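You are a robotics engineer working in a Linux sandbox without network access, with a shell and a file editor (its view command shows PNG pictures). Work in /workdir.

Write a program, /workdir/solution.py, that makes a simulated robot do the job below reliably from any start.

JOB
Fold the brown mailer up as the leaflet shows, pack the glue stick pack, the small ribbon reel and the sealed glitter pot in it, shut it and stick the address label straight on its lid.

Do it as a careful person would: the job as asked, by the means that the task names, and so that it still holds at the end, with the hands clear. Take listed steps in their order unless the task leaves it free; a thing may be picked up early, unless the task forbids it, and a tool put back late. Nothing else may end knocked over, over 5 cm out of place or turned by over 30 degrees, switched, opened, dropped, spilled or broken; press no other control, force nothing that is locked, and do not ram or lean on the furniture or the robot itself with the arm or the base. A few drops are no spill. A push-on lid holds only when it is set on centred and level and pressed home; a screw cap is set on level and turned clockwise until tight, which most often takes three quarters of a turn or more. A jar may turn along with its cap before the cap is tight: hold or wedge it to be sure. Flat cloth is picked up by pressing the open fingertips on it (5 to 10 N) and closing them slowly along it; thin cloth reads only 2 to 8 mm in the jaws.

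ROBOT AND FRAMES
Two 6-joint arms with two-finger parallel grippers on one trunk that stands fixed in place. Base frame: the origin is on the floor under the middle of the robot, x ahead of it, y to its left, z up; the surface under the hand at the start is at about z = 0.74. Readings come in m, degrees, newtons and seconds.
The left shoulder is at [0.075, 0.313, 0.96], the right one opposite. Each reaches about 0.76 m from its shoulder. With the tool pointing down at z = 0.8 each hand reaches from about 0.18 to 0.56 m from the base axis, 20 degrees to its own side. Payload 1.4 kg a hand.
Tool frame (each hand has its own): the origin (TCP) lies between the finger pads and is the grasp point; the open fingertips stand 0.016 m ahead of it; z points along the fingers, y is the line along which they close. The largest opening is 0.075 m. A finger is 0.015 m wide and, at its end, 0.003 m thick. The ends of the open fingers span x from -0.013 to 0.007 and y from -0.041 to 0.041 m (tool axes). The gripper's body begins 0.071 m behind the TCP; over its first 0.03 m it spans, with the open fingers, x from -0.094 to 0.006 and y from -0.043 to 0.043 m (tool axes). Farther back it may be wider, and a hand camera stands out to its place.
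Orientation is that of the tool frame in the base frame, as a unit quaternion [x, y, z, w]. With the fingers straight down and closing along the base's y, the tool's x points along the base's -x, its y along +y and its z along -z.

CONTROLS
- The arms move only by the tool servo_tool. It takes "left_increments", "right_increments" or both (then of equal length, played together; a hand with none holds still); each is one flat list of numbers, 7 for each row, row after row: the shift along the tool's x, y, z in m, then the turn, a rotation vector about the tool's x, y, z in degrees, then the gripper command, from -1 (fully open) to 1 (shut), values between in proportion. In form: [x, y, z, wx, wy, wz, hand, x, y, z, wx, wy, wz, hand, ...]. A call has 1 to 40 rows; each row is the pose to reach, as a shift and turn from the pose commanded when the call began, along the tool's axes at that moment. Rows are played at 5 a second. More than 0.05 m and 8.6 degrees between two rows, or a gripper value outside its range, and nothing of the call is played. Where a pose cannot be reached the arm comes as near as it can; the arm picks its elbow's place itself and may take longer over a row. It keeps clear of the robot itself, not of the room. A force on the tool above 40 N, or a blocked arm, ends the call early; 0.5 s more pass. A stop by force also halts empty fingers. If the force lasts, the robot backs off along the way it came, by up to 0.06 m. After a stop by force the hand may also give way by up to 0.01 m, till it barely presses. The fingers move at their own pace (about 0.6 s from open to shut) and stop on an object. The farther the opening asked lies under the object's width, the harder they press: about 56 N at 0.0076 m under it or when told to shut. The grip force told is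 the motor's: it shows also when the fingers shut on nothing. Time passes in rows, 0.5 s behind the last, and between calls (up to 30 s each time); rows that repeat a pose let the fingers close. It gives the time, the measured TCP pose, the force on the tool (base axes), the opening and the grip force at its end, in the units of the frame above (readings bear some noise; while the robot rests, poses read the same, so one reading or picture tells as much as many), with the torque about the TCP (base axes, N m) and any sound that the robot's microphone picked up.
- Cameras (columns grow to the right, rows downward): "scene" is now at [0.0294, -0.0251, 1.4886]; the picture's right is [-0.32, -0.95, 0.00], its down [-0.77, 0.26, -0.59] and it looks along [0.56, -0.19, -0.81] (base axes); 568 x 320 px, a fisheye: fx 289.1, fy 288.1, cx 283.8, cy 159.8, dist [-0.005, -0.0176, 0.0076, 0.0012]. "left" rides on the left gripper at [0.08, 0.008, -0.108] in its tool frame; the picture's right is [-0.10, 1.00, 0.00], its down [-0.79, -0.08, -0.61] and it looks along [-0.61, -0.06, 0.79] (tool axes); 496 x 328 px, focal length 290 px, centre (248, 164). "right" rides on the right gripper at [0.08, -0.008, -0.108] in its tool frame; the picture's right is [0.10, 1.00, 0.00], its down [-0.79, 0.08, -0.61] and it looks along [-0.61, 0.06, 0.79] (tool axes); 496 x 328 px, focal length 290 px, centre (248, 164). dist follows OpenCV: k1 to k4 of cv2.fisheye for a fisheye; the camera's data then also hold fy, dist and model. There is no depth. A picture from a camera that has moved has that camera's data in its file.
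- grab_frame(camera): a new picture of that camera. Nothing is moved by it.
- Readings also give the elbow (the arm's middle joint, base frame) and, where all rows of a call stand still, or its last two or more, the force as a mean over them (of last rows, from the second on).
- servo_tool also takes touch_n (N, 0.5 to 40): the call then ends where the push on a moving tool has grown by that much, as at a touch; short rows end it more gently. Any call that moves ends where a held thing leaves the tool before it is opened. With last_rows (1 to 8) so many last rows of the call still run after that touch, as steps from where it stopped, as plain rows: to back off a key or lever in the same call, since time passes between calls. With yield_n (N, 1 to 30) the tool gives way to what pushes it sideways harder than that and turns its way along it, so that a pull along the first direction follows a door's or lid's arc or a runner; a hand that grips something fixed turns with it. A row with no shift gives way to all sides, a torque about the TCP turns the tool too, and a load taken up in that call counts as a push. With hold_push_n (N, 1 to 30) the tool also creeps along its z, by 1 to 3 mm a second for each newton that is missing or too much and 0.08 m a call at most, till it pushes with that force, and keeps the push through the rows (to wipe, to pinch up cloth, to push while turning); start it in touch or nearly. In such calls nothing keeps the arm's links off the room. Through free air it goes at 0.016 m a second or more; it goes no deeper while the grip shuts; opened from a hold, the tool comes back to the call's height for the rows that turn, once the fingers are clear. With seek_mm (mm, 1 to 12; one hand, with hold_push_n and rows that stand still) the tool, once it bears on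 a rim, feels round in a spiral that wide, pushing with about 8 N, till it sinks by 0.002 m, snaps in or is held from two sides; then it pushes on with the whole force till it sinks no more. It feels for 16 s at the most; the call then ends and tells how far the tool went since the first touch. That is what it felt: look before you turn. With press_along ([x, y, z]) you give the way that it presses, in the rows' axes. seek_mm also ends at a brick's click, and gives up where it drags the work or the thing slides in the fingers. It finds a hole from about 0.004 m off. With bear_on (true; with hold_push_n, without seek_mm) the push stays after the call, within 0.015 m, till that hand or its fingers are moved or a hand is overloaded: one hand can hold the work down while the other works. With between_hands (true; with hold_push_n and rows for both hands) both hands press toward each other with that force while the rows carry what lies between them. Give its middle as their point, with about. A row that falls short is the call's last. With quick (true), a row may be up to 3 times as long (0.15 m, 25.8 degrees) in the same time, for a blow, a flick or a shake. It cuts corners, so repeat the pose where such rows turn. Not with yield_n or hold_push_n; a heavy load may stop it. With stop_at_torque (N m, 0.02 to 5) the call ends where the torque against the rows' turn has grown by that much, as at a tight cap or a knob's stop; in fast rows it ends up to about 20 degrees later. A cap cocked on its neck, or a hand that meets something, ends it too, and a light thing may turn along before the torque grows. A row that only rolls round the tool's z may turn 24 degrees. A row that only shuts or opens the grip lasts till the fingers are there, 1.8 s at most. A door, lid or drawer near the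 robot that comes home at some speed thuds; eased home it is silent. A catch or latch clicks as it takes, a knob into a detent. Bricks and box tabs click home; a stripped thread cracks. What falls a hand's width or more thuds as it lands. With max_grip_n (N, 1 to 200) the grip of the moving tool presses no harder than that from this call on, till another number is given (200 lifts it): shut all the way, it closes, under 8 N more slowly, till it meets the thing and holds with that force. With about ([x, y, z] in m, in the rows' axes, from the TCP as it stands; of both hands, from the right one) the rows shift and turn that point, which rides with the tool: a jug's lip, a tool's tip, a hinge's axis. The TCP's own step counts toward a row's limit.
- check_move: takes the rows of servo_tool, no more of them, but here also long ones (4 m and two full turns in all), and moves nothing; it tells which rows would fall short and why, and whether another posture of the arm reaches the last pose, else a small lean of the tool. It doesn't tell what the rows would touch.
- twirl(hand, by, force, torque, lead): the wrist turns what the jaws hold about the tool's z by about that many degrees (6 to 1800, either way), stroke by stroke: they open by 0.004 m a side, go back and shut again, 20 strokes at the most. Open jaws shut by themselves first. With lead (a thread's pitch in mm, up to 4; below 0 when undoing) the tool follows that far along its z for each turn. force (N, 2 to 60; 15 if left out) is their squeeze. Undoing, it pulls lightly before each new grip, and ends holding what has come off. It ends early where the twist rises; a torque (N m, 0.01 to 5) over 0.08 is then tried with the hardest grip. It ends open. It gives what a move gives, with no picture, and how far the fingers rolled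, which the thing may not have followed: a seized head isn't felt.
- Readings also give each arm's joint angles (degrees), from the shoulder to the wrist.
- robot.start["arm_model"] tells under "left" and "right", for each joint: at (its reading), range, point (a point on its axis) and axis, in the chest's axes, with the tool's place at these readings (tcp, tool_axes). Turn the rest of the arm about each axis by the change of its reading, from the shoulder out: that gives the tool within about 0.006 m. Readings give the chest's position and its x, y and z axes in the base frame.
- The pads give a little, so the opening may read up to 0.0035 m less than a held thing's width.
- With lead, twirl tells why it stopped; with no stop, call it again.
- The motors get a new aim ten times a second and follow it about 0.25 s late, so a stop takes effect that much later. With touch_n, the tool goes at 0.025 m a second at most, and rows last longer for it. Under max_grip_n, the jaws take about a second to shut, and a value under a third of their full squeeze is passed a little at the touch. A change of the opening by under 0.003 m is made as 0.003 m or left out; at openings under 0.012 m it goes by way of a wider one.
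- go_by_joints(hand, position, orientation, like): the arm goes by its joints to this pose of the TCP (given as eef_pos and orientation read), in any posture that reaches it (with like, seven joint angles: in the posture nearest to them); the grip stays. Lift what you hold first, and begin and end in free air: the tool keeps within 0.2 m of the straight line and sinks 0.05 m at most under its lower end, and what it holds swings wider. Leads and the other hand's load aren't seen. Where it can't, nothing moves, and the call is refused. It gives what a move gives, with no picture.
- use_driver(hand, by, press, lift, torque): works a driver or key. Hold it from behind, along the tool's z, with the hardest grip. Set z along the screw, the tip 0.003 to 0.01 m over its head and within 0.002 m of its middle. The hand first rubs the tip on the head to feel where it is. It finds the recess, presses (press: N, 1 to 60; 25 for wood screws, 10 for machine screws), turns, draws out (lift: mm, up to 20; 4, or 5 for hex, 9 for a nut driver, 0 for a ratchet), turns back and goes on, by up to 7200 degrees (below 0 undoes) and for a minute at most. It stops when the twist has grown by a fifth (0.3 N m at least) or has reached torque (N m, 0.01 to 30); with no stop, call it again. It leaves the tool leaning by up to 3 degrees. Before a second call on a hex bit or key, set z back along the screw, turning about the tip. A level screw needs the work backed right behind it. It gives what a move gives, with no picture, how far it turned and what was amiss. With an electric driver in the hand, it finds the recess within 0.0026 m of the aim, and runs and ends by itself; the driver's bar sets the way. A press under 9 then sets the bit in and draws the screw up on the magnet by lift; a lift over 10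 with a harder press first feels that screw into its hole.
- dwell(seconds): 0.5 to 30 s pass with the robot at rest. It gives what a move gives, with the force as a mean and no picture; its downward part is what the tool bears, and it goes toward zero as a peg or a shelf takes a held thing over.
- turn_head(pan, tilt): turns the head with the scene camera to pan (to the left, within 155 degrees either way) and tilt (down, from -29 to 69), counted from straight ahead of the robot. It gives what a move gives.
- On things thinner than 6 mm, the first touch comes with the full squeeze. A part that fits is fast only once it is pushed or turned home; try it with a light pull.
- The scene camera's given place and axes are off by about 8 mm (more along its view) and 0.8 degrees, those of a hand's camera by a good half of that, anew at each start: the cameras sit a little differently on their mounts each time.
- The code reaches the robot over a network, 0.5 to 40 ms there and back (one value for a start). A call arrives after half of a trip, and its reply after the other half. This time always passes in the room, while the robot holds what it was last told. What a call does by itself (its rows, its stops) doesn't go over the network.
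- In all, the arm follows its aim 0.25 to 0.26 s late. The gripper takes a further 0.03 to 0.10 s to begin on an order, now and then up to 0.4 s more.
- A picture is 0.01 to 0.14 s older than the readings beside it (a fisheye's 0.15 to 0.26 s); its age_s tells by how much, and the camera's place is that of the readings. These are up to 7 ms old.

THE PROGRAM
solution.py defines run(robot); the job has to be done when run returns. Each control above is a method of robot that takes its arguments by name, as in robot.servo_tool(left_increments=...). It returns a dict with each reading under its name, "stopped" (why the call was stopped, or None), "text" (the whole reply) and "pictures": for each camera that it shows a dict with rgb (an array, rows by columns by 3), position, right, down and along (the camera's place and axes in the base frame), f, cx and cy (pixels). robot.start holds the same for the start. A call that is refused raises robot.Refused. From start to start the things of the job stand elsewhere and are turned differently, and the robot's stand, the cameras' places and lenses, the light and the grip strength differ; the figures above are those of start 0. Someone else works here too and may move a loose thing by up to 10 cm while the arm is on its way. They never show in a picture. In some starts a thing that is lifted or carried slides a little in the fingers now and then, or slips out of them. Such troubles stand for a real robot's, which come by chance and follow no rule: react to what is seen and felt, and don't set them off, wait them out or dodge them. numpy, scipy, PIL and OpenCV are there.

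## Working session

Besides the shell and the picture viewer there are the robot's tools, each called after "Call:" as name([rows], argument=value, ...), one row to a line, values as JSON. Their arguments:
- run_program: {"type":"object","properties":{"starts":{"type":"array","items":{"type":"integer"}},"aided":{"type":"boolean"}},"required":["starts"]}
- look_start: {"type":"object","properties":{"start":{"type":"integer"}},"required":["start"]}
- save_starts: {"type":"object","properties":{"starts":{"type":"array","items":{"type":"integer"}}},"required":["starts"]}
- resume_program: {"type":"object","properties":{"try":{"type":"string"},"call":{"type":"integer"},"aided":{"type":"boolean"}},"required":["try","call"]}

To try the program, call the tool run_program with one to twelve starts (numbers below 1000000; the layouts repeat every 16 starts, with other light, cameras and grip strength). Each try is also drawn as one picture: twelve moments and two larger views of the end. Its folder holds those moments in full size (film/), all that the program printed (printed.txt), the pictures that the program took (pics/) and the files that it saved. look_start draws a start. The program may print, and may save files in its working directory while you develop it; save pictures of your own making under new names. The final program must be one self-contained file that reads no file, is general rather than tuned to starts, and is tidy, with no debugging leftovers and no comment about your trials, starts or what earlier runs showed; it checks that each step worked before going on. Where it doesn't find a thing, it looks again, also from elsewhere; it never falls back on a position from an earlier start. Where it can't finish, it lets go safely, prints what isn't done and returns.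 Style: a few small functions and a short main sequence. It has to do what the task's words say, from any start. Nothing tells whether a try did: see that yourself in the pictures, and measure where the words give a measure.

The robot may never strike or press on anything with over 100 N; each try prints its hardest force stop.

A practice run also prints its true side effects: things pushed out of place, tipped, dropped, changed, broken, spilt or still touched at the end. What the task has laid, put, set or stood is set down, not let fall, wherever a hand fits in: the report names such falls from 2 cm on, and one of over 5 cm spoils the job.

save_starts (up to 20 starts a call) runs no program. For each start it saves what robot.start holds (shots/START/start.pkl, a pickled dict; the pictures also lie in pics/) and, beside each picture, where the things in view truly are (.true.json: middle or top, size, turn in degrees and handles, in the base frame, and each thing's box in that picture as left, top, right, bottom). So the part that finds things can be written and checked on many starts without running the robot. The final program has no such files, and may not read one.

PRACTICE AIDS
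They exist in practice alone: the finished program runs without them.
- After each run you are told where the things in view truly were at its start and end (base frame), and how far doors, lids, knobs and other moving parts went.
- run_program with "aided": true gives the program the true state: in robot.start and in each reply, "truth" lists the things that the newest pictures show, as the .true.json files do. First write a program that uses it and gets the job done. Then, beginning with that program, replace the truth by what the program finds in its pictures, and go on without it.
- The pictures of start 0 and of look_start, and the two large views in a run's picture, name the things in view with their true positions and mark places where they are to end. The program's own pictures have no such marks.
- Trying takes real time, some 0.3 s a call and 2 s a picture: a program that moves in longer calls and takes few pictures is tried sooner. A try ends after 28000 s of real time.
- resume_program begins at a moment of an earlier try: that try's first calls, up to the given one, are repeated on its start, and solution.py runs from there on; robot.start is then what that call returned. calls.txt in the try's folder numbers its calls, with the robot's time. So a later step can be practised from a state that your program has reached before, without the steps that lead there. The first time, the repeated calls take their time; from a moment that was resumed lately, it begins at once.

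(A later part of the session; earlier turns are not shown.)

```bash
cd /workdir; ls; ls src dev; wc -l src/*.py dev/*.py; cat mk.sh; cat src/10_geometry.py src/20_arm.py
```

```text
dev
mk.sh
pics
runs
shots
solution.py
src
start0
v
dev:
armov.py
base0.py
box.py
cal1.py
cal2.py
cal24.pkl
cal3.py
cal4.py
cam.py
core.py
debug.py
e1.py
e10.py
e11.py
e12.py
e13.py
e14.py
e15.py
e16.py
e17.py
e18.py
e19.py
e2.py
e20.py
e3.py
e4.py
e5.py
e6.py
e7.py
e8.py
e9.py
edges.py
exp.py
fit_arms.py
fit_arms2.py
fit_arms3.py
fit_trunk.py
fric.py
hand.py
k1.py
k2.py
k3.py
kit.py
lay.py
layouts.pkl
lib.py
mont.py
ov.py
p1.py
plan.py
plot.py
prim.py
prim2.py
r1.py
r10.py
r11.py
r12.py
r2.py
r3.py
r4.py
r5.py
r6.py
r7.py
r8.py
r9.py
rect.py
side.py
t1.py
t2.py
t3.py
t4.py
t5.py
trunkpts.pkl
vis0.py

src:
10_geometry.py
20_arm.py
30_mailer.py
40_vision.py
50_rig.py
60_shift.py
70_fold.py
    85 src/10_geometry.py
    69 src/20_arm.py
    97 src/30_mailer.py
   222 src/40_vision.py
   215 src/50_rig.py
   137 src/60_shift.py
   159 src/70_fold.py
    16 dev/armov.py
    33 dev/base0.py
    38 dev/box.py
    14 dev/cal1.py
    32 dev/cal2.py
    17 dev/cal3.py
    20 dev/cal4.py
    10 dev/cam.py
    59 dev/core.py
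    68 dev/debug.py
    12 dev/e1.py
    32 dev/e10.py
    31 dev/e11.py
    37 dev/e12.py
    32 dev/e13.py
    52 dev/e14.py
    27 dev/e15.py
    33 dev/e16.py
    38 dev/e17.py
    42 dev/e18.py
    25 dev/e19.py
    28 dev/e2.py
    22 dev/e20.py
    25 dev/e3.py
    26 dev/e4.py
    27 dev/e5.py
    21 dev/e6.py
    31 dev/e7.py
    37 dev/e8.py
    40 dev/e9.py
    16 dev/edges.py
    82 dev/exp.py
    46 dev/fit_arms.py
    18 dev/fit_arms2.py
    15 dev/fit_arms3.py
     9 dev/fit_trunk.py
    19 dev/fric.py
    29 dev/hand.py
    12 dev/k1.py
    19 dev/k2.py
    12 dev/k3.py
    82 dev/kit.py
    15 dev/lay.py
    24 dev/lib.py
    17 dev/mont.py
    10 dev/ov.py
    18 dev/p1.py
    42 dev/plan.py
    25 dev/plot.py
    25 dev/prim.py
    18 dev/prim2.py
     9 dev/r1.py
    38 dev/r10.py
    38 dev/r11.py
    11 dev/r12.py
    22 dev/r2.py
     7 dev/r3.py
    18 dev/r4.py
    19 dev/r5.py
     8 dev/r6.py
    16 dev/r7.py
    17 dev/r8.py
    41 dev/r9.py
    12 dev/rect.py
    74 dev/side.py
    17 dev/t1.py
    21 dev/t2.py
    24 dev/t3.py
    21 dev/t4.py
    18 dev/t5.py
    45 dev/vis0.py
  2938 total
#!/bin/bash
cd /workdir; cat src/[1-8]*.py dev/debug.py "$@" > solution.py; python3 -c "import ast;ast.parse(open('solution.py').read())"
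"""Fold the mailer, pack the three items, shut it and stick the address label on its lid.

Lengths are in metres and angles in degrees. The mailer's own axes are u (to its right), v (from the
front wall to the lid) and w (up). Its pose, its crease angles and the errors of both arms and of all
cameras are estimated together by fitting a model of the blank to the edges seen in the pictures.
"""
from collections import namedtuple

import cv2
import numpy as np
from scipy.ndimage import map_coordinates, uniform_filter1d
from scipy.spatial.transform import Rotation

TABLE = 0.74
SIDE = {'left': 1, 'right': -1}
OTHER = {'left': 'right', 'right': 'left'}
X, Y, Z = np.eye(3)
DOWN = np.diag([-1., 1, -1])


class Trouble(Exception):
    """A step did not go as planned."""


# ---------------------------------------------------------------- geometry

def sind(a):
    return np.sin(np.radians(a))


def cosd(a):
    return np.cos(np.radians(a))


def wrap(a):
    return (a + 180) % 360 - 180


def unit(v):
    return v / (np.linalg.norm(v, axis=-1, keepdims=True) + 1e-12)


def spin(vector):
    return cv2.Rodrigues(np.radians(np.asarray(vector, float)))[0]


def spin_between(A, B):
    return Rotation.from_matrix(A.T @ B).as_rotvec(degrees=True)


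def frame(z, x):
    z = unit(z)
    x = unit(x - z * (z @ x))
    return np.column_stack([x, np.cross(z, x), z])


def shifts(axes):
    """Twists (velocity of the origin, rate of turn) of unit shifts along these axes."""
    return np.hstack([axes, 0 * axes])


def turns(axes, points):
    """Twists of turns by one degree about these axes through these points."""
    return np.radians(np.hstack([np.cross(points, axes), axes]))


def camera_of(picture):
    return np.array(picture['position']), np.column_stack([picture['right'], picture['down'], picture['along']])


def project(picture, camera, points):
    """Pixels of points in the base frame."""
    d = (points - camera[0]) @ camera[1]
    centre = [picture['cx'], picture['cy']]
    if picture.get('model') != 'fisheye':
        return d[..., :2] / np.maximum(d[..., 2:], 1e-3) * picture['f'] + centre
    r = np.hypot(d[..., :1], d[..., 1:2]) + 1e-9
    a = np.arctan2(r, d[..., 2:])
    a = a * (1 + sum(k * a ** (2 * i + 2) for i, k in enumerate(picture['dist'])))
    return d[..., :2] * a / r * [picture['f'], picture['fy']] + centre


def sample(image, pixels):
    return map_coordinates(image, [pixels[..., 1], pixels[..., 0]], order=1, cval=np.nan)


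# ---------------------------------------------------------------- the arms

LIMITS = np.array([[-148, 173], [-88, 118], [2, 175], [-88, 88], [2, 178], [-118, 118]], float)
STIFFNESS = np.array([80, 80, 80, 11, 11, 11.])  # N m per radian
TIP = 0.016                                      # the fingertips stand this far ahead of the TCP


def shoulder(hand):
    return np.array([0.06, 0.3 * SIDE[hand], 0.96])


def joints(hand, tip, R):
    """Joint angles for a pose of the fingertips, and how many degrees they stay within their limits."""
    s = SIDE[hand]
    wrist = tip - R @ [0.044, 0, 0.1663 + TIP] - shoulder(hand)
    swing = np.degrees(np.arctan2(wrist[1], wrist[0]))
    pitch, yaw, roll = Rotation.from_matrix(spin(-swing * Z) @ R @ DOWN).as_euler('YXZ', degrees=True)
    r, h = np.hypot(*wrist[:2]) - 0.02 + 0.074 * sind(pitch), wrist[2] + 0.074 * cosd(pitch)
    a, b, d = 0.264, 0.2522, np.hypot(r, h)
    bend, rise = np.degrees(np.arccos(np.clip([(d * d - a * a - b * b) / (2 * a * b), (d * d + a * a - b * b) / (2 * a * d)], -1, 1)))
    upper, elbow = np.degrees(np.arctan2(r, h)) - rise, bend + 13.76
    q = np.array([-s * swing, upper, elbow, 180 + pitch - upper - elbow, 90 + s * yaw, s * roll])
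    return q, min(*(q - LIMITS[:, 0]), *(LIMITS[:, 1] - q), 1000 * (a + b - d) - 2)


def forward(hand, q):
    """The pose of the fingertips for joint angles, and each joint's axis and a point on it."""
    s = SIDE[hand]
    links = [(shoulder(hand), -s * Z, 0), ([0.02, 0, 0], Y, 0), ([0, 0, 0.264], Y, 90),
             ([0.245, 0, 0.06], Y, 90), ([0, 0, -0.074], s * X, 90), ([0, 0, 0], s * Z, 0)]
    p, R, axes, points = np.zeros(3), np.eye(3), [], []
    for (offset, axis, zero), angle in zip(links, q):
        p = p + R @ offset
        axes.append(R @ axis)
        points.append(p)
        R = R @ spin(axis * (angle - zero))
    return p + R @ [-0.044, 0, -0.1663 - TIP], R @ DOWN, np.array(axes), np.array(points)


def as_it_is(hand, errors, tip, R):
    """The true pose for a pose that is read, and the twists of the errors: shift, tilt, joint offsets."""
    tilt, base = spin([*errors[3:5], 0]), shoulder(hand)
    tip, R, axes, points = forward(hand, joints(hand, tip, R)[0] + errors[5:11])
    moved = (np.vstack([tip, base, base, points]) - base) @ tilt.T + base + errors[:3]
    return moved[0], tilt @ R, np.vstack([shifts(np.eye(3)), turns(np.vstack([X, Y, axes @ tilt.T]), moved[1:])])


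def command_for(hand, errors, tip, R, force):
    """The joint angles to command for the soft arm to be at a true pose and exert a force there."""
    tilt, base = spin([*errors[3:5], 0]), shoulder(hand)
    tip = tilt.T @ (tip - errors[:3] - base) + base
    q, margin = joints(hand, tip, tilt.T @ R)
    axes, points = forward(hand, q)[2:]
    q = q - errors[5:11] + np.degrees(np.cross(axes, tip - points) @ force / STIFFNESS)
    return q, min(margin + 5, *(q - LIMITS[:, 0]), *(LIMITS[:, 1] - q), q[2] - 16)


def arm_balls(hand, tip, R, opening):
    """Balls (x, y, z, radius) that fill the fingers, the gripper with its camera, and the arm."""
    finger = [(-2, 2, -4, 6), (-6, 3, -14, 9), (-5, 6, -28, 11), (-20, 5, -28, 11), (-9, 10, -48, 16), (-34, 10, -48, 16),
              (-12, 14, -70, 19), (-38, 14, -70, 19), (-62, 14, -70, 19)]
    body = [(x, y, -102, 22) for x in (-12, -44, -76) for y in (-25, 25)] + [(-44, 0, -140, 36), (40, 0, -150, 20), (88, 0, -141, 26)]
    balls = np.array([(x, s * (y + 500 * opening), z, r) for s in (-1, 1) for x, y, z, r in finger] + body) / 1000
    balls[:, :3] = tip + balls[:, :3] @ R.T
    axes, points = forward(hand, joints(hand, tip, R)[0])[2:]
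    motor = [(*(points[4] + SIDE[hand] * out * axes[4]), 0.036) for out in (0.045, 0.072)]
    links = np.vstack([np.linspace(a, b, 6) for a, b in zip(points[1:4], points[2:5])])
    return np.vstack([balls, motor, np.c_[links, np.full(len(links), 0.05)]])
```

```bash
cd /workdir; cat src/30_mailer.py src/40_vision.py
```

```text
# ---------------------------------------------------------------- the mailer

Panel = namedtuple('Panel', 'parent crease way outline')
HALF_CARD = 0.0015


def mailer_panels():
    """Each panel's parent, a point of its crease, the way it points and its outline, all as it lies flat."""
    middle = {
        'base': (None, 0, 0, [(88.5, -51.5), (88.5, 51.5)]),
        'front': ('base', -51.5, -1, [(0, -94), (8.5, -98.5), (11, -104.5), (85, -104.5), (85, -51.5)]),
        'back': ('base', 51.5, 1, [(85, 51.5), (85, 104.5)]),
        'lid': ('back', 104.5, 1, [(77, 104.5), (77, 204)]),
        'flap': ('lid', 204, 1, [(73, 204), (73, 233), (70, 241), (64, 248), (54, 252)])}
    ear = [(85, 53), (131, 53), (131, 86.5), (106, 101), (85, 101.5)]
    sides = {
        'front ear': ('front', 85, [(u, -v) for u, v in ear[::-1]]),
        'back ear': ('back', 85, ear),
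        'outer': ('base', 88.5, [(88.5, -52), (141.5, -52), (141.5, 52), (88.5, 52)]),
        'top': ('outer', 141.5, [(141.5, -48.3), (148, -48.3), (148, 48.3), (141.5, 48.3)]),
        'inner': ('top', 148, [(148, -48.3), (197, -45.7), (197, 45.7), (148, 48.3)]),
        'wing': ('lid', 77, [(77, 106.5), (88, 109), (100, 118), (112, 133), (121.5, 150), (121.5, 181), (77, 201)])}
    panels = {name: (parent, (0, v), (0, way), half + [(-a, b) for a, b in half[::-1] if a])
              for name, (parent, v, way, half) in middle.items()}
    for hand, s in SIDE.items():
        for name, (parent, u, outline) in sides.items():
            panels[f'{hand} {name}'] = (f'{hand} {parent}' if parent in sides else parent, (-s * u, 0), (-s, 0),
                                        [(-s * a, b) for a, b in outline[::-s]])
    return {name: Panel(parent, np.r_[crease, 1.5] / 1000, np.r_[way, 0.], np.array([(u, v, 1.5) for u, v in outline]) / 1000)
            for name, (parent, crease, way, outline) in panels.items()}


PANELS = mailer_panels()
NAMES = list(PANELS)
CREASES = NAMES[1:]


def carries(crease, name):
    return name is not None and (name == crease or carries(crease, PANELS[name].parent))


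def panel_map():
    """Which panel covers each square millimetre of the flat blank; -1 for none."""
    cells = np.full((600, 600), -1, np.int16)
    for k, panel in enumerate(PANELS.values()):
        cv2.fillPoly(cells, [np.int32(np.round(panel.outline[:, :2] * 1000 + 300))], k)
    return cells


def panel_at(flat):
    cell = np.int32(np.clip(np.round(flat[..., :2] * 1000 + 300), 0, 599))
    return PANEL_MAP[cell[..., 1], cell[..., 0]]


def rim_points(spacing=0.007):
    """Points along all panel outlines: the panel, the place, the outward direction and whether the card is cut there."""
    found = []
    for k, panel in enumerate(PANELS.values()):
        for a, b in zip(panel.outline, np.roll(panel.outline, -1, 0)):
            count = int(np.linalg.norm(b - a) / spacing) + 1
            for t in (np.arange(count) + 0.5) / count:
                point, out = a + t * (b - a), np.cross(unit(b - a), Z)
                beyond = panel_at(point + 0.002 * out)
                found.append((k, point, out, beyond < 0 or NAMES[beyond] != panel.parent and PANELS[NAMES[beyond]].parent != NAMES[k]))
    return [np.array(column) for column in zip(*found)]


PANEL_MAP = panel_map()
RIM_PANEL, RIM_POINT, RIM_OUT, RIM_CUT = rim_points()
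RIM_CARRIED = np.array([[carries(crease, name) for crease in CREASES] for name in NAMES])[RIM_PANEL]


def fold(pose, angles):
    """Each panel's turn and shift from flat to base coordinates, and the twists of x, y, yaw and all creases."""
    placed = {'base': (spin(pose[2] * Z), np.array([*pose[:2], TABLE]))}
    axes, points = [Z], [placed['base'][1]]
    for name, angle in zip(CREASES, angles):
        panel = PANELS[name]
        R, t = placed[panel.parent]
        axis = np.array([panel.way[1], -panel.way[0], 0])
        bent = R @ spin(axis * angle)
        axes.append(R @ axis)
        points.append(t + R @ panel.crease)
        placed[name] = bent, points[-1] - bent @ panel.crease
    R, t = map(np.array, zip(*placed.values()))
    return R, t, np.vstack([shifts(np.array([X, Y])), turns(np.array(axes), np.array(points))])


def first_hit(R, t, eye, points):
    """The panel that the ray from the eye through each point meets first; -1 for none."""
    start = np.einsum('kji,kj->ki', R, eye - t)[:, None]
    rays = (points - eye) @ R
    reach = (HALF_CARD * (1 + np.sign(start[..., 2] - HALF_CARD)) - start[..., 2]) / (rays[..., 2] + 1e-12)
    met = (panel_at(start + reach[..., None] * rays) == np.arange(len(R))[:, None]) & (reach > 0)
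    return np.where(met.any(0), np.where(met, reach, np.inf).argmin(0), -1)



# ---------------------------------------------------------------- fitting the model to pictures

ARM = {'left': slice(0, 11), 'right': slice(11, 22)}
MOUNT = {'left': slice(22, 28), 'right': slice(28, 34), 'scene': slice(34, 40)}
JITTER, POSE, ANGLES = slice(40, 46), slice(46, 49), slice(49, 49 + len(CREASES))
ARM_SPREAD = [.01, .006, .004, .7, .7, 1, 1, 1, 3, 2, 2]
ARM_DRIFT = [.0005] * 3 + [0, 0, .05, .05, .05, .15, .15, .15]
MOUNT_SPREAD = {'left': [.003] * 3 + [.4] * 3, 'right': [.003] * 3 + [.4] * 3, 'scene': [.006] * 3 + [.6] * 3}
JITTER_SPREAD = {'left': [.001] * 3 + [.25] * 3, 'right': [.001] * 3 + [.25] * 3, 'scene': [.0003] * 3 + [.03] * 3}

View = namedtuple('View', 'name picture poses openings brown light')


def make_view(name, picture, poses, openings):
    rgb = cv2.GaussianBlur(np.float32(picture['rgb']), (0, 0), 0.6)
    return View(name, picture, poses, openings, rgb[..., 0] - rgb[..., 2], rgb.mean(2))


def true_camera(state, view):
    """The camera's true place and axes, and how each entry of the state moves it."""
    place, axes = camera_of(view.picture)
    twists = np.zeros((len(state), 6))
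    if view.name in SIDE:
        tip, R = view.poses[view.name]
        true_tip, true_R, twists[ARM[view.name]] = as_it_is(view.name, state[ARM[view.name]], tip, R)
        place, axes = true_tip + true_R @ R.T @ (place - tip), true_R @ R.T @ axes
    twists[MOUNT[view.name]] = twists[JITTER] = np.vstack([shifts(axes.T), turns(axes.T, place)])
    error = state[MOUNT[view.name]] + state[JITTER]
    return (place + axes @ error[:3], axes @ spin(error[3:])), twists


def behind_arms(state, view, eye, points):
    """Which points an arm hides from the eye."""
    balls = np.vstack([arm_balls(hand, *as_it_is(hand, state[ARM[hand]], *view.poses[hand])[:2], view.openings[hand])
                       for hand in SIDE])
    balls = balls[np.linalg.norm(balls[:, :3] - eye, axis=1) > 0.08]
    rays, centres = points - eye, balls[:, :3] - eye
    along = np.clip(unit(rays) @ centres.T, 0, np.linalg.norm(rays, axis=1)[:, None])
    misses = (centres ** 2).sum(1) + along ** 2 - 2 * along * (unit(rays) @ centres.T)
    return (misses < (balls[:, 3] + 0.003) ** 2).any(1)


Edges = namedtuple('Edges', 'index pixels steps shade J')


def visible_edges(state, view, chosen=slice(None)):
    """The rim points that should show as edges, with their pixels, a pixel's step outward and their Jacobian.

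    Where more card lies beyond an edge, its shade tells whether that should be lighter (1) or darker (-1).
    """
    camera, camera_twists = true_camera(state, view)
    eye, index = camera[0], np.arange(len(RIM_PANEL))[chosen]
    R, t, twists = fold(state[POSE], state[ANGLES])
    faces = R[:, :, 2] * np.sign(((eye - t) * R[:, :, 2]).sum(1) - HALF_CARD)[:, None]
    panel = RIM_PANEL[index]
    out, face = np.einsum('nij,nj->ni', R[panel], RIM_OUT[index]), faces[panel]
    points = np.einsum('nij,nj->ni', R[panel], RIM_POINT[index]) + t[panel] + HALF_CARD * face
    rays, pixel = unit(points - eye), np.linalg.norm(points - eye, axis=1)[:, None] / view.picture['f']
    normal = unit(np.cross(np.cross(face, out), rays))
    normal *= np.sign((normal * out).sum(1))[:, None]
    step = normal * pixel
    shows = (first_hit(R, t, eye, points - 2 * step - 0.0005 * out) == panel) & ((points - eye) @ camera[1][:, 2] > 0.04)
    beyond = first_hit(R, t, eye, points + 2 * step + 0.002 * normal)
    shade = np.where(beyond < 0, 0, np.fix(2.5 * (faces[beyond, 2].clip(0) - face[:, 2].clip(0))).clip(-1, 1))
    shows &= ((beyond < 0) | (shade != 0)) & ~behind_arms(state, view, eye, points)
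    points = points - 2 * HALF_CARD * face * (RIM_CUT[index] & (shade > 0) & ((face * normal).sum(1) < 0))[:, None]
    wrench = np.hstack([normal, np.cross(points, normal)]) / pixel
    J = -wrench @ camera_twists.T
    J[:, POSE.start:] = wrench @ twists.T * np.hstack([np.ones((len(index), 3)), RIM_CARRIED[index]])
    pixels = project(view.picture, camera, points)
    shows &= ((pixels > 3) & (pixels < np.array(view.brown.shape[::-1]) - 4)).all(1)
    steps = project(view.picture, camera, points + step) - pixels
    return Edges(*(column[shows] for column in (index, pixels, steps, shade, J)))


def edge_offsets(view, edges, reach):
    """How many pixels farther out than expected the edges lie; nan where none is within reach."""
    offsets = np.arange(-np.ceil(np.max(reach, initial=1)) - 1, np.ceil(np.max(reach, initial=1)) + 1.1, 0.5)
    spots = edges.pixels[:, None] + offsets[:, None] * edges.steps[:, None]
    inner = edges.shade[:, None] != 0
    profile = np.where(inner, -0.5 * edges.shade[:, None] * sample(view.light, spots), sample(view.brown, spots))
    fall, offsets = np.nan_to_num(profile[:, :-3] - profile[:, 3:]), offsets[:-3] + 0.75
    least = np.where(inner, 0.06, 0.15) * (np.abs(profile[:, :-3]) + 15)
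    peak = (fall[:, 1:-1] >= fall[:, :-2]) & (fall[:, 1:-1] >= fall[:, 2:]) & (fall > least)[:, 1:-1]
    worth = peak * fall[:, 1:-1] * (1 - (offsets[1:-1] / np.reshape(reach, (-1, 1)) / 1.2) ** 2)
    best, rows = worth.argmax(1) + 1, np.arange(len(spots))
    a, b, c = (fall[rows, best + k] for k in (-1, 0, 1))
    return np.where(worth.max(1) > 0, offsets[best] + 0.25 * (a - c) / (a - 2 * b + c - 1e-6), np.nan)


def support(state, view, chosen=slice(None)):
    """For each rim point that should show, how well it lies on an edge (0 to 1)."""
    return np.nan_to_num(np.exp(-(edge_offsets(view, visible_edges(state, view, chosen), 3) / 1.5) ** 2))


def refine(mean, covariance, view, state, narrowings=(1, .7, .5, .35, .2, .1, .05, 0)):
    """One picture's update of a Kalman filter, iterated from this state."""
    prior, spread = np.linalg.inv(covariance), covariance
    for narrowing in narrowings:
        edges = visible_edges(state, view)
        reach = np.clip(2.5 * narrowing * np.sqrt((edges.J @ covariance * edges.J).sum(1)), 3, 40)
        offsets = edge_offsets(view, edges, reach)
        J, reach, offsets = (a[np.isfinite(offsets)] for a in (edges.J, reach, offsets))
        change = 0 * state
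        for _ in range(4):
            weights = 0.4 / (1 + ((offsets - J @ change) * 3 / reach) ** 2) ** 2 * 3 / reach
            spread = np.linalg.inv(prior + J.T * weights @ J)
            change = spread @ (J.T @ (weights * offsets) - prior @ (state - mean))
        state = state + change
    return state, (spread + spread.T) / 2


def scan_crease(state, view, crease, span):
    """The state with this crease at the angle, within the span, that fits the picture best."""
    k, trials = CREASES.index(crease), []
    for change in np.arange(-span, span + 1, 3.):
        trial = state.copy()
        trial[ANGLES.start + k] += change
        fits = support(trial, view, RIM_CARRIED[:, k])
        trials.append(((fits - 0.2).sum() - (change / span) ** 2, trial))
    return max(trials, key=lambda trial: trial[0])[1]


def search_pose(state, view, yaws):
    """The state with the mailer at the place and the yaw where its outline matches the picture best."""
    camera, cell, half = true_camera(state, view)[0], 0.004, 80
    xs, ys = np.arange(-0.12, 0.95, cell), np.arange(-0.7, 0.7, cell)
    table = np.stack(np.broadcast_arrays(xs[:, None], ys, TABLE), -1)
    brown = np.nan_to_num(sample(view.brown / (view.light + 20), project(view.picture, camera, table)))
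    brown = np.float32(np.clip(brown - np.median(brown[100:200, 100:250]).clip(max=0.05), 0, 0.2))
    trials = []
    for yaw in yaws:
        R, t, _ = fold([*state[POSE][:2], yaw], state[ANGLES])
        shape = np.zeros((2 * half + 1,) * 2, np.uint8)
        for panel, Q, shift in zip(PANELS.values(), R, t):
            rays = panel.outline @ Q.T + shift - camera[0]
            flat = camera[0][:2] + rays[:, :2] * (TABLE - camera[0][2]) / rays[:, 2:] - state[POSE][:2]
            cv2.fillPoly(shape, [np.int32(np.round(flat[:, ::-1] / cell + half))], 1)
        inside, around = shape - cv2.erode(shape, np.ones((7, 7))), cv2.dilate(shape, np.ones((7, 7))) - shape
        match = cv2.matchTemplate(brown, np.float32(inside / inside.sum() - around / around.sum()), cv2.TM_CCORR)
        i, j = np.unravel_index(match.argmax(), match.shape)
        trials.append((match[i, j], xs[i + half], ys[j + half], yaw))
    state = state.copy()
    state[POSE] = max(trials)[1:]
    return state


def fingertip_pixels(light, expected):
    """Where the dark fingertips end near the expected pixels; nan if that isn't clear."""
    found = []
    for x, y in np.int32(expected):
        window = cv2.resize(light[y - 26:y + 34, x - 30:x + 30], None, fx=4, fy=4)
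        labels = cv2.connectedComponents(np.uint8(window < (np.percentile(window[-30:], 15) + np.median(window[:24])) / 2))[1]
        ys, xs = np.nonzero(labels == np.bincount(labels[-1], minlength=2)[1:].argmax() + 1)
        top = ys.min(initial=len(labels))
        found.append([xs[ys < top + 6].mean() / 4 + x - 30.4, top / 4 + y - 26.5] if 0 < top < 210 else [np.nan] * 2)
    return np.array(found)


class Estimate:
    """All that is known of the arms' errors, the cameras' mounts and the mailer."""

    def __init__(self):
        spread = np.r_[ARM_SPREAD, ARM_SPREAD, *MOUNT_SPREAD.values(), np.ones(9), [0.5] * len(CREASES)]
        self.state, self.covariance = np.zeros(len(spread)), np.diag(spread ** 2)

    @property
    def pose(self):
        return self.state[POSE].copy()

    def angle(self, crease):
        return self.state[ANGLES][CREASES.index(crease)]

    def spread(self, crease):
        return np.sqrt(self.covariance.diagonal()[ANGLES][CREASES.index(crease)])

    def doubt(self, entries, spread):
        self.covariance[entries, entries] += np.diag(np.square(spread))

    def reset(self, entries, values, spread):
        self.state[entries] = values
        self.covariance[entries, :] = self.covariance[:, entries] = 0
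        self.doubt(entries, spread)

    def expect(self, crease, angle, spread=10):
        k = ANGLES.start + CREASES.index(crease)
        self.reset(slice(k, k + 1), angle, [spread])

    def take_in(self, view):
        """Fit the model to a picture. Tells whether it fitted; if not, the estimate stays as it was."""
        self.reset(JITTER, 0, JITTER_SPREAD[view.name])
        if view.name in SIDE:
            self.doubt(ARM[view.name], ARM_DRIFT)
        state, covariance = refine(self.state, self.covariance, view, self.state)
        doubtful = [crease for crease in CREASES if self.spread(crease) > 5]
        for crease in doubtful:
            state = scan_crease(state, view, crease, 3 * round(self.spread(crease)))
        if doubtful:
            state, covariance = refine(self.state, self.covariance, view, state, (.1, .05, 0, 0))
        fits = support(state, view)
        if len(fits) < 20 or fits.mean() < 0.5:
            return False
        self.state, self.covariance = state, covariance
        return True

    def take_in_fingertips(self, views):
        """Tie a hand's camera to its fingertips, from pictures with one opening and changing backgrounds."""
        view = views[-1]
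        camera, twists = true_camera(self.state, view)
        tip, R, _ = as_it_is(view.name, self.state[ARM[view.name]], *view.poses[view.name])
        points = np.array([tip + R @ [0.005, s * (view.openings[view.name] / 2 + 0.0015), 0] for s in (-1, 1)])
        expected = project(view.picture, camera, points)
        missed = (fingertip_pixels(np.percentile([v.light for v in views], 75, axis=0), expected) - expected).ravel()
        J = np.zeros((4, len(self.state)))
        for k in range(len(self.state))[MOUNT[view.name]]:
            moved = points - 1e-3 * (twists[k, :3] + np.cross(twists[k, 3:], points))
            J[:, k] = 1e3 * (project(view.picture, camera, moved) - expected).ravel()
        J, missed = J[np.isfinite(missed)], missed[np.isfinite(missed)]
        gain = self.covariance @ J.T @ np.linalg.inv(J @ self.covariance @ J.T + np.eye(len(J)))
        self.state, self.covariance = self.state + gain @ missed, self.covariance - gain @ J @ self.covariance
```

```bash
cd /workdir; cat src/50_rig.py src/60_shift.py
```

```text
# ---------------------------------------------------------------- moving and looking

OPEN = 0.075
FRICTION = np.array([.2, .25, .25, .2, .3, .2])  # degrees by which each joint trails its command
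FLEX = 0.00025                                   # metres per newton by which the links bend, unseen by the readings
Way = namedtuple('Way', 'tip R opening force step', defaults=(0., np.zeros(3), 0.04))


def raised(way, height):
    return Way(way.tip + height * Z, way.R, way.opening)


def backed(way, distance):
    return Way(way.tip - distance * way.R[:, 2], way.R, way.opening)


def touching(point, R, toward=-Z, force=0 * Z, step=0.015):
    """The way that puts the shut fingers' foremost corner, toward a direction, on this point."""
    x, y, _ = np.tanh(R.T @ toward / 0.1)
    return Way(point - R @ [0.0075 * x - 0.0025, 0.003 * y, 0], R, 0., force, step)


def leg(hand, start, end, count):
    """Poses from one set of joint angles to another, with the fingertips on a straight line if that is in reach."""
    poses = [forward(hand, q)[:2] for q in np.linspace(start, end, count + 1)]
    straight = [(tip, R) for tip, (_, R) in zip(np.linspace(poses[0][0], poses[-1][0], count + 1), poses)]
    return straight if all(joints(hand, *pose)[1] > 1 for pose in straight[1:-1]) else poses


def too_far(poses, step):
    return any(np.linalg.norm(b[0] - a[0]) > step or np.linalg.norm(spin_between(a[1], b[1])) > 8 for a, b in zip(poses, poses[1:]))


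class Rig:
    """The robot, moved in true coordinates, and what its pictures have told."""

    def __init__(self, robot):
        self.robot, self.reply, self.known = robot, robot.start, Estimate()
        self.lag = {hand: np.zeros(6) for hand in SIDE}
        self.aim = {hand: joints(hand, *self.read(hand))[0] for hand in SIDE}

    def read(self, hand):
        R = Rotation.from_quat(self.reply[f'{hand}_orientation']).as_matrix()
        return np.array(self.reply[f'{hand}_eef_pos']) + TIP * R[:, 2], R

    def pose(self, hand):
        return as_it_is(hand, self.known.state[ARM[hand]], *self.read(hand))[:2]

    def width(self, hand):
        return self.reply[f'{hand}_grip_width']

    def command(self, hand, way):
        return command_for(hand, self.known.state[ARM[hand]], way.tip + FLEX * way.force, way.R, way.force)

    def reaches(self, hand, ways, margin=3):
        return all(self.command(hand, way)[1] > margin for way in ways)

    def settle(self, *hands):
        """Take the commanded pose from the readings, of hands that rest in free air."""
        for hand in hands:
            self.aim[hand] = joints(hand, *self.read(hand))[0] + self.lag[hand]

    def move(self, paths, **options):
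        """Take one hand or both through equally many ways."""
        if not all(self.reaches(hand, ways, 0) for hand, ways in paths.items()):
            raise Trouble('a pose is out of reach')
        rows = {hand: [(*forward(hand, self.aim[hand])[:2], None)] for hand in paths}
        for ways in zip(*paths.values()):
            legs = {}
            for hand, way in zip(paths, ways):
                q = self.command(hand, way)[0]
                self.lag[hand] = np.clip(q - self.aim[hand] + 2 * self.lag[hand], -FRICTION, FRICTION)
                legs[hand], self.aim[hand] = (self.aim[hand], q + self.lag[hand]), q + self.lag[hand]
            count = 1
            while any(too_far(leg(hand, *legs[hand], count), way.step) for hand, way in zip(paths, ways)):
                count += 1
            for hand, way in zip(paths, ways):
                rows[hand] += [(*pose, way.opening) for pose in leg(hand, *legs[hand], count)[1:]]
        for first in range(0, max(map(len, rows.values())) - 1, 40):
            self.play({hand: rows[hand][first:first + 41] for hand in paths}, options)

    def play(self, rows, options):
        increments = {}
        for hand, ((tip0, R0, _), *rest) in rows.items():
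            increments[f'{hand}_increments'] = [
                float(value) for tip, R, opening in rest for value in
                (*(R0.T @ (tip - TIP * R[:, 2] - tip0) + TIP * Z), *spin_between(R0, R), 1 - 2 * opening / OPEN)]
        try:
            self.reply = self.robot.servo_tool(**increments, **options)
        except self.robot.Refused as refusal:
            self.settle(*rows)
            raise Trouble(f'a move was refused: {refusal}')
        if self.reply['stopped'] or 'out of reach' in self.reply['text']:
            self.lag = {hand: np.zeros(6) for hand in SIDE}
            self.settle(*SIDE)
            raise Trouble(f"a move ended early: {self.reply['stopped'] or 'out of reach'}")

    def arrive(self, paths):
        """A move that ends in free air."""
        self.move(paths)
        self.settle(*paths)

    def wait(self, seconds):
        self.reply = self.robot.dwell(seconds=seconds)

    def view(self, camera):
        self.reply = {**self.reply, **self.robot.grab_frame(camera=camera)}
        return make_view(camera, self.reply['pictures'][camera], {hand: self.read(hand) for hand in SIDE},
                         {hand: self.width(hand) for hand in SIDE})

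    def look(self, camera):
        return self.known.take_in(self.view(camera))

    def mailer(self, hand='right'):
        return Place(self.known.pose, -SIDE[hand])


class Place:
    """The mailer's axes on the table; with u mirrored, the left hand can do as the right one does."""

    def __init__(self, pose, mirror=1):
        self.origin, self.axes = np.array([*pose[:2], TABLE]), spin(pose[2] * Z) * [mirror, 1, 1]
        self.u, self.v = self.axes.T[:2]

    def at(self, u, v, w=0.):
        return self.origin + self.axes @ [u, v, w]

    def tool(self, lean_u, lean_v, camera):
        """A tool that leans toward +u and +v, with its camera toward a bearing counted from u."""
        return frame(-self.axes @ np.r_[np.tan(np.radians([lean_u, lean_v])), 1], self.axes @ [cosd(camera), sind(camera), 0])


def between(x, xs, rows):
    """Rows of numbers, given at the places xs, interpolated at x."""
    return np.array([np.interp(x, xs, column) for column in np.transpose(rows)])


def from_shoulder(hand, point, lean, sideways=0, roll=0):
    """A tool at this point that leans toward its shoulder and sideways; at no roll its camera is on the shoulder's side."""
    back = shoulder(hand) - point
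    return Place([0, 0, np.degrees(np.arctan2(back[1], back[0]))]).tool(lean, sideways * SIDE[hand], roll * SIDE[hand])


def come_down(rig, ways, height=0.09):
    """Bring hands to just above these ways."""
    rig.arrive({hand: [raised(way, height), raised(way, 0.012)] for hand, way in ways.items()})


def press(rig, hand, way, newtons):
    rig.move({hand: [way._replace(step=0.004), way._replace(force=-newtons * Z, step=0.012)]})


def let_go(rig, ways, height=0.09):
    rig.arrive({hand: [way._replace(force=0 * Z, step=0.02), raised(way, height)] for hand, way in ways.items()})


def park(rig, *hands, wide=False):
    """Lift these hands and take them to their own sides."""
    paths = {}
    for hand in hands:
        tip, R = rig.pose(hand)
        spot = np.array([0.22, 0.52 * SIDE[hand], 0.95] if wide else [0.25, 0.3 * SIDE[hand], 0.93])
        lifted = Way(tip + max(0, 0.87 - tip[2]) * Z, R, min(OPEN, rig.width(hand)))
        parked = Way(spot, from_shoulder(hand, spot, 0, 0, 45 if wide else 0), lifted.opening)
        paths[hand] = [lifted if rig.reaches(hand, [lifted]) else parked, parked]
    rig.arrive(paths)


def find_mailer(rig, yaws):
    """Search the table for the mailer, turned to one of these yaws."""
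    for pan, tilt in (0, 62), (-12, 58), (12, 58):
        rig.reply = rig.robot.turn_head(pan=pan, tilt=tilt)
        rig.wait(0.5)
        view = rig.view('scene')
        for _ in range(2):
            rig.known.reset(POSE, search_pose(rig.known.state, view, yaws)[POSE], (0.008, 0.008, 3))
        if rig.known.take_in(view):
            return view
    raise Trouble('the mailer is not to be seen')


def locate(rig, spread=(0.006, 0.006, 3)):
    """Fit the mailer anew in the scene camera's picture; search for it if it has been moved."""
    rig.known.doubt(POSE, spread)
    if not rig.look('scene'):
        park(rig, *SIDE)
        find_mailer(rig, rig.known.pose[2] + np.arange(-60, 61, 5))
    return rig.mailer()


def viewing_way(rig, hand, target, lean, sideways, roll):
    """A way from which the hand's camera sees the target, drawn toward the shoulder till it is in reach."""
    for nearer in np.arange(0, 0.3, 0.02):
        point = target + nearer * unit((shoulder(hand) - target) * [1, 1, 0])
        R = from_shoulder(hand, point, lean, sideways, roll)
        ray = R @ unit(np.array([-0.35, 0, 1]))
        way = Way(point + 0.1 * Z - 0.06 * ray * [1, 1, 0] / max(0.5, -ray[2]), R, OPEN)
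        if rig.reaches(hand, [way], 8):
            return way
    raise Trouble('the mailer is out of reach')


def calibrate(rig, hand):
    """Learn the arm's errors from pictures of the flat blank in several postures."""
    views = []
    for posture in (10, 0, 0), (30, 0, 95), (20, 30, 60), (20, -25, -60), (35, 0, -95):
        rig.arrive({hand: [viewing_way(rig, hand, rig.mailer().at(0, 0.04), *posture)]})
        views.append(rig.view(hand))
        if not rig.known.take_in(views[-1]):
            park(rig, hand)
            locate(rig)
    rig.known.take_in_fingertips(views)
    park(rig, hand)


# ---------------------------------------------------------------- sliding the blank about

class Room:
    """Where the table is free, from a picture of it with the flat blank."""
    CELL, CORNER = 0.004, np.array([0.1, -0.6])

    def __init__(self, state, view):
        cells = np.stack(np.meshgrid(np.arange(190), np.arange(300), indexing='ij'), -1) * self.CELL + self.CORNER
        table, camera, mailer = np.dstack([cells, np.full(cells.shape[:2], TABLE)]), true_camera(state, view)[0], Place(state[POSE])
        pixels = project(view.picture, camera, table)
        light = np.log(np.nan_to_num(sample(view.light, pixels)) + 10)
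        tint = np.nan_to_num(sample(view.brown / (view.light + 10), pixels))
        hidden = cv2.dilate(np.uint8(panel_at((table - mailer.origin) @ mailer.axes) >= 0), np.ones((7, 7))) > 0
        hidden |= behind_arms(state, view, camera[0], table.reshape(-1, 3)).reshape(hidden.shape)
        middle = ~hidden & (np.linalg.norm(cells - [0.45, -0.05], axis=2) < 0.25)
        plain = (np.abs(tint - np.median(tint[middle])) < 0.1) & (np.abs(light - np.median(light[middle])) < 0.5)
        plain &= np.hypot(*np.gradient(cv2.GaussianBlur(light, (0, 0), 0.7))) < 0.05
        on_table = (plain & ~hidden)[:, 75:225].sum(1) > 0.4 * (~hidden)[:, 75:225].sum(1)
        first = min(60, np.convolve(on_table, np.ones(6), 'valid').argmax())
        taken = ~plain & ~hidden
        taken[:first + 4] = False
        taken = cv2.morphologyEx(np.uint8(taken), cv2.MORPH_OPEN, np.ones((2, 2)))
        self.edge = self.CORNER[0] + first * self.CELL
        self.distance = cv2.distanceTransform(1 - taken, cv2.DIST_L2, 5) * self.CELL

    def clearance(self, points):
        cell = np.int32(np.clip((points[..., :2] - self.CORNER) / self.CELL + 0.5, 0, np.array(self.distance.shape) - 1))
        return self.distance[cell[..., 0], cell[..., 1]]

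    def place_for(self, outline, yaw, wish):
        """The pose nearest to the one wished at which these points (u, v) are clear of other things."""
        places = np.array([(x, y) for x in np.arange(max(0.33, self.edge + 0.06), 0.46, 0.01) for y in np.arange(-0.25, 0.2, 0.01)])
        lack = np.maximum(0, 0.02 - self.clearance(places[:, None] + outline @ spin(yaw * Z)[:2, :2].T))
        return np.r_[places[np.argmin(np.linalg.norm(places - wish, axis=1) + 20 * lack.mean(1) + 5 * lack.max(1))], yaw]


OUTER = np.flatnonzero(np.all([panel_at(RIM_POINT + 0.02 * RIM_OUT @ spin(a * Z)) < 0 for a in (-50, 0, 50)], axis=0))
CENTRE = np.r_[np.argwhere(PANEL_MAP >= 0).mean(0)[::-1] / 1000 - 0.3, 0]
DRAG_RADIUS = 0.115  # the mean distance of the blank's friction from its centre


def strokes():
    """Pushes on the flat blank: the rim point, the pole about which the blank then turns, and the turn."""
    found = []
    for k in OUTER[::2]:
        for push in -RIM_OUT[k] @ np.array([spin(a * Z) for a in (-10, 0, 10)]):
            lever = np.cross(RIM_POINT[k] - CENTRE, push)[2] + 1e-6
            pole = CENTRE + np.cross(Z, push) * DRAG_RADIUS ** 2 / lever
            reach = np.linalg.norm(RIM_POINT[k] - pole) * np.sign(lever)
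            found += [(k, pole, np.degrees(length / reach)) for length in (0.025, 0.05, 0.08, 0.12, 0.17, 0.23)
                      if length < 0.09 + abs(lever)]
    return found


def pivoted(pose, pole, turn):
    return np.r_[(Place(pose).at(*pole) - spin((pose[2] + turn) * Z) @ pole)[:2], pose[2] + turn]


def misses(poses, goal):
    """How far poses are from the goal, with a degree of yaw counted as 1.5 mm."""
    centres = [p[..., 0] + 1j * (p[..., 1] + CENTRE[1] * np.exp(1j * np.radians(p[..., 2]))) for p in (poses, goal)]
    return np.hypot(np.abs(centres[0] - centres[1]), 0.0015 * wrap(poses[..., 2] - goal[2]))


def followed(poses, changes):
    """Poses after changes that are given in their own axes."""
    shift = (changes[..., 0] + 1j * changes[..., 1]) * np.exp(1j * np.radians(poses[..., 2]))
    return poses + np.stack(np.broadcast_arrays(shift.real, shift.imag, changes[..., 2]), -1)


def pushing_ways(rig, room, poses, k):
    """A hand and its fingertip's ways along the table that push this rim point through the poses."""
    clear = [room.clearance(RIM_POINT[OUTER] @ Place(pose).axes.T + Place(pose).origin).min() for pose in poses]
    spots = [(poses[0], 0.014)] + [(pose, 0.004) for pose in poses]
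    tips = np.array([Place(pose).at(*(RIM_POINT[k] + gap * RIM_OUT[k])[:2]) for pose, gap in spots])
    pushes = unit(np.gradient(tips, axis=0))
    if min(clear) < min(0.008, clear[0]) or room.clearance(tips).min() < 0.03 or tips[:, 0].min() < max(room.edge + 0.015, 0.25):
        return None
    for lean in 0, 15, 30, 40:
        for hand in sorted(SIDE, key=lambda hand: -SIDE[hand] * tips[0, 1]):
            ways = [touching(tip, from_shoulder(hand, tip, lean, 0, 90), force=0.7 * push - 1.5 * Z, step=0.006) for tip, push in zip(tips, pushes)]
            if all(way.R[:, 2] @ push > -0.1 for way, push in zip(ways, pushes)) and rig.reaches(hand, [*ways, raised(ways[0], 0.09)], 5):
                return hand, ways


def turn_flat_blank(rig, room, goal):
    """Push the blank by its rim till it lies near the goal, each time by the best first of two strokes."""
    pushes = strokes()
    changes = np.array([pivoted(np.zeros(3), pole, turn) for _, pole, turn in pushes])
    for _ in range(10):
        pose = rig.known.pose
        if misses(pose, goal) < 0.025:
            return
        ends = followed(pose, changes)
        later = misses(followed(ends[:, None], changes[::5]), goal).min(1)
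        for best in np.argsort(0.4 * misses(ends, goal) + np.minimum(misses(ends, goal), later + 0.01)):
            k, pole, turn = pushes[best]
            plan = pushing_ways(rig, room, [pivoted(pose, pole, part) for part in np.linspace(0, turn, 7)], k)
            if plan:
                break
        else:
            break
        hand, ways = plan
        come_down(rig, {hand: ways[0]})
        rig.move({hand: [ways[0]._replace(force=0 * Z, step=0.004), *ways]})
        let_go(rig, {hand: ways[-1]})
        park(rig, hand)
        rig.known.reset(POSE, ends[best], (0.01, 0.01, 5))
        locate(rig)
    if misses(rig.known.pose, goal) > 0.05:
        raise Trouble('the blank could not be turned')


def on_panel(rig, name, u, v):
    """Where a point of the flat blank is now, in the mailer's axes."""
    R, t, _ = fold(np.zeros(3), rig.known.state[ANGLES])
    return R[NAMES.index(name)] @ [u, v, HALF_CARD] + t[NAMES.index(name)] - TABLE * Z


def carry(rig, goal):
    """Take the mailer by its standing flap and slide it to the goal."""
    start, grip = rig.known.pose, on_panel(rig, 'flap', 0, 0.228)
    places = [Place(pose) for pose in np.linspace(start, [*goal[:2], start[2] + wrap(goal[2] - start[2])], 7)]
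    plans = [(hand, [Way(place.at(*grip), place.tool(lean, 0, camera), step=0.015) for place in places])
             for hand in SIDE for lean in (-35, -25, 25, 35) for camera in (0, 180)]
    hand, ways = max(plans, key=lambda plan: min(rig.command(plan[0], backed(way, 0.05))[1] for way in plan[1]))
    first, last = ways[0]._replace(opening=0.05), ways[-1]._replace(opening=0.05)
    rig.arrive({hand: [backed(first, 0.05), first]})
    rig.move({hand: [ways[0]] * 5})
    if rig.width(hand) < 0.001:
        raise Trouble('the flap was missed')
    rig.move({hand: [way._replace(tip=way.tip + 0.004 * Z) for way in ways] + [ways[-1]]})
    rig.arrive({hand: [last] * 4 + [backed(last, 0.05)]})
    rig.known.reset(POSE, goal, (0.006, 0.006, 4))
    park(rig, hand)
```

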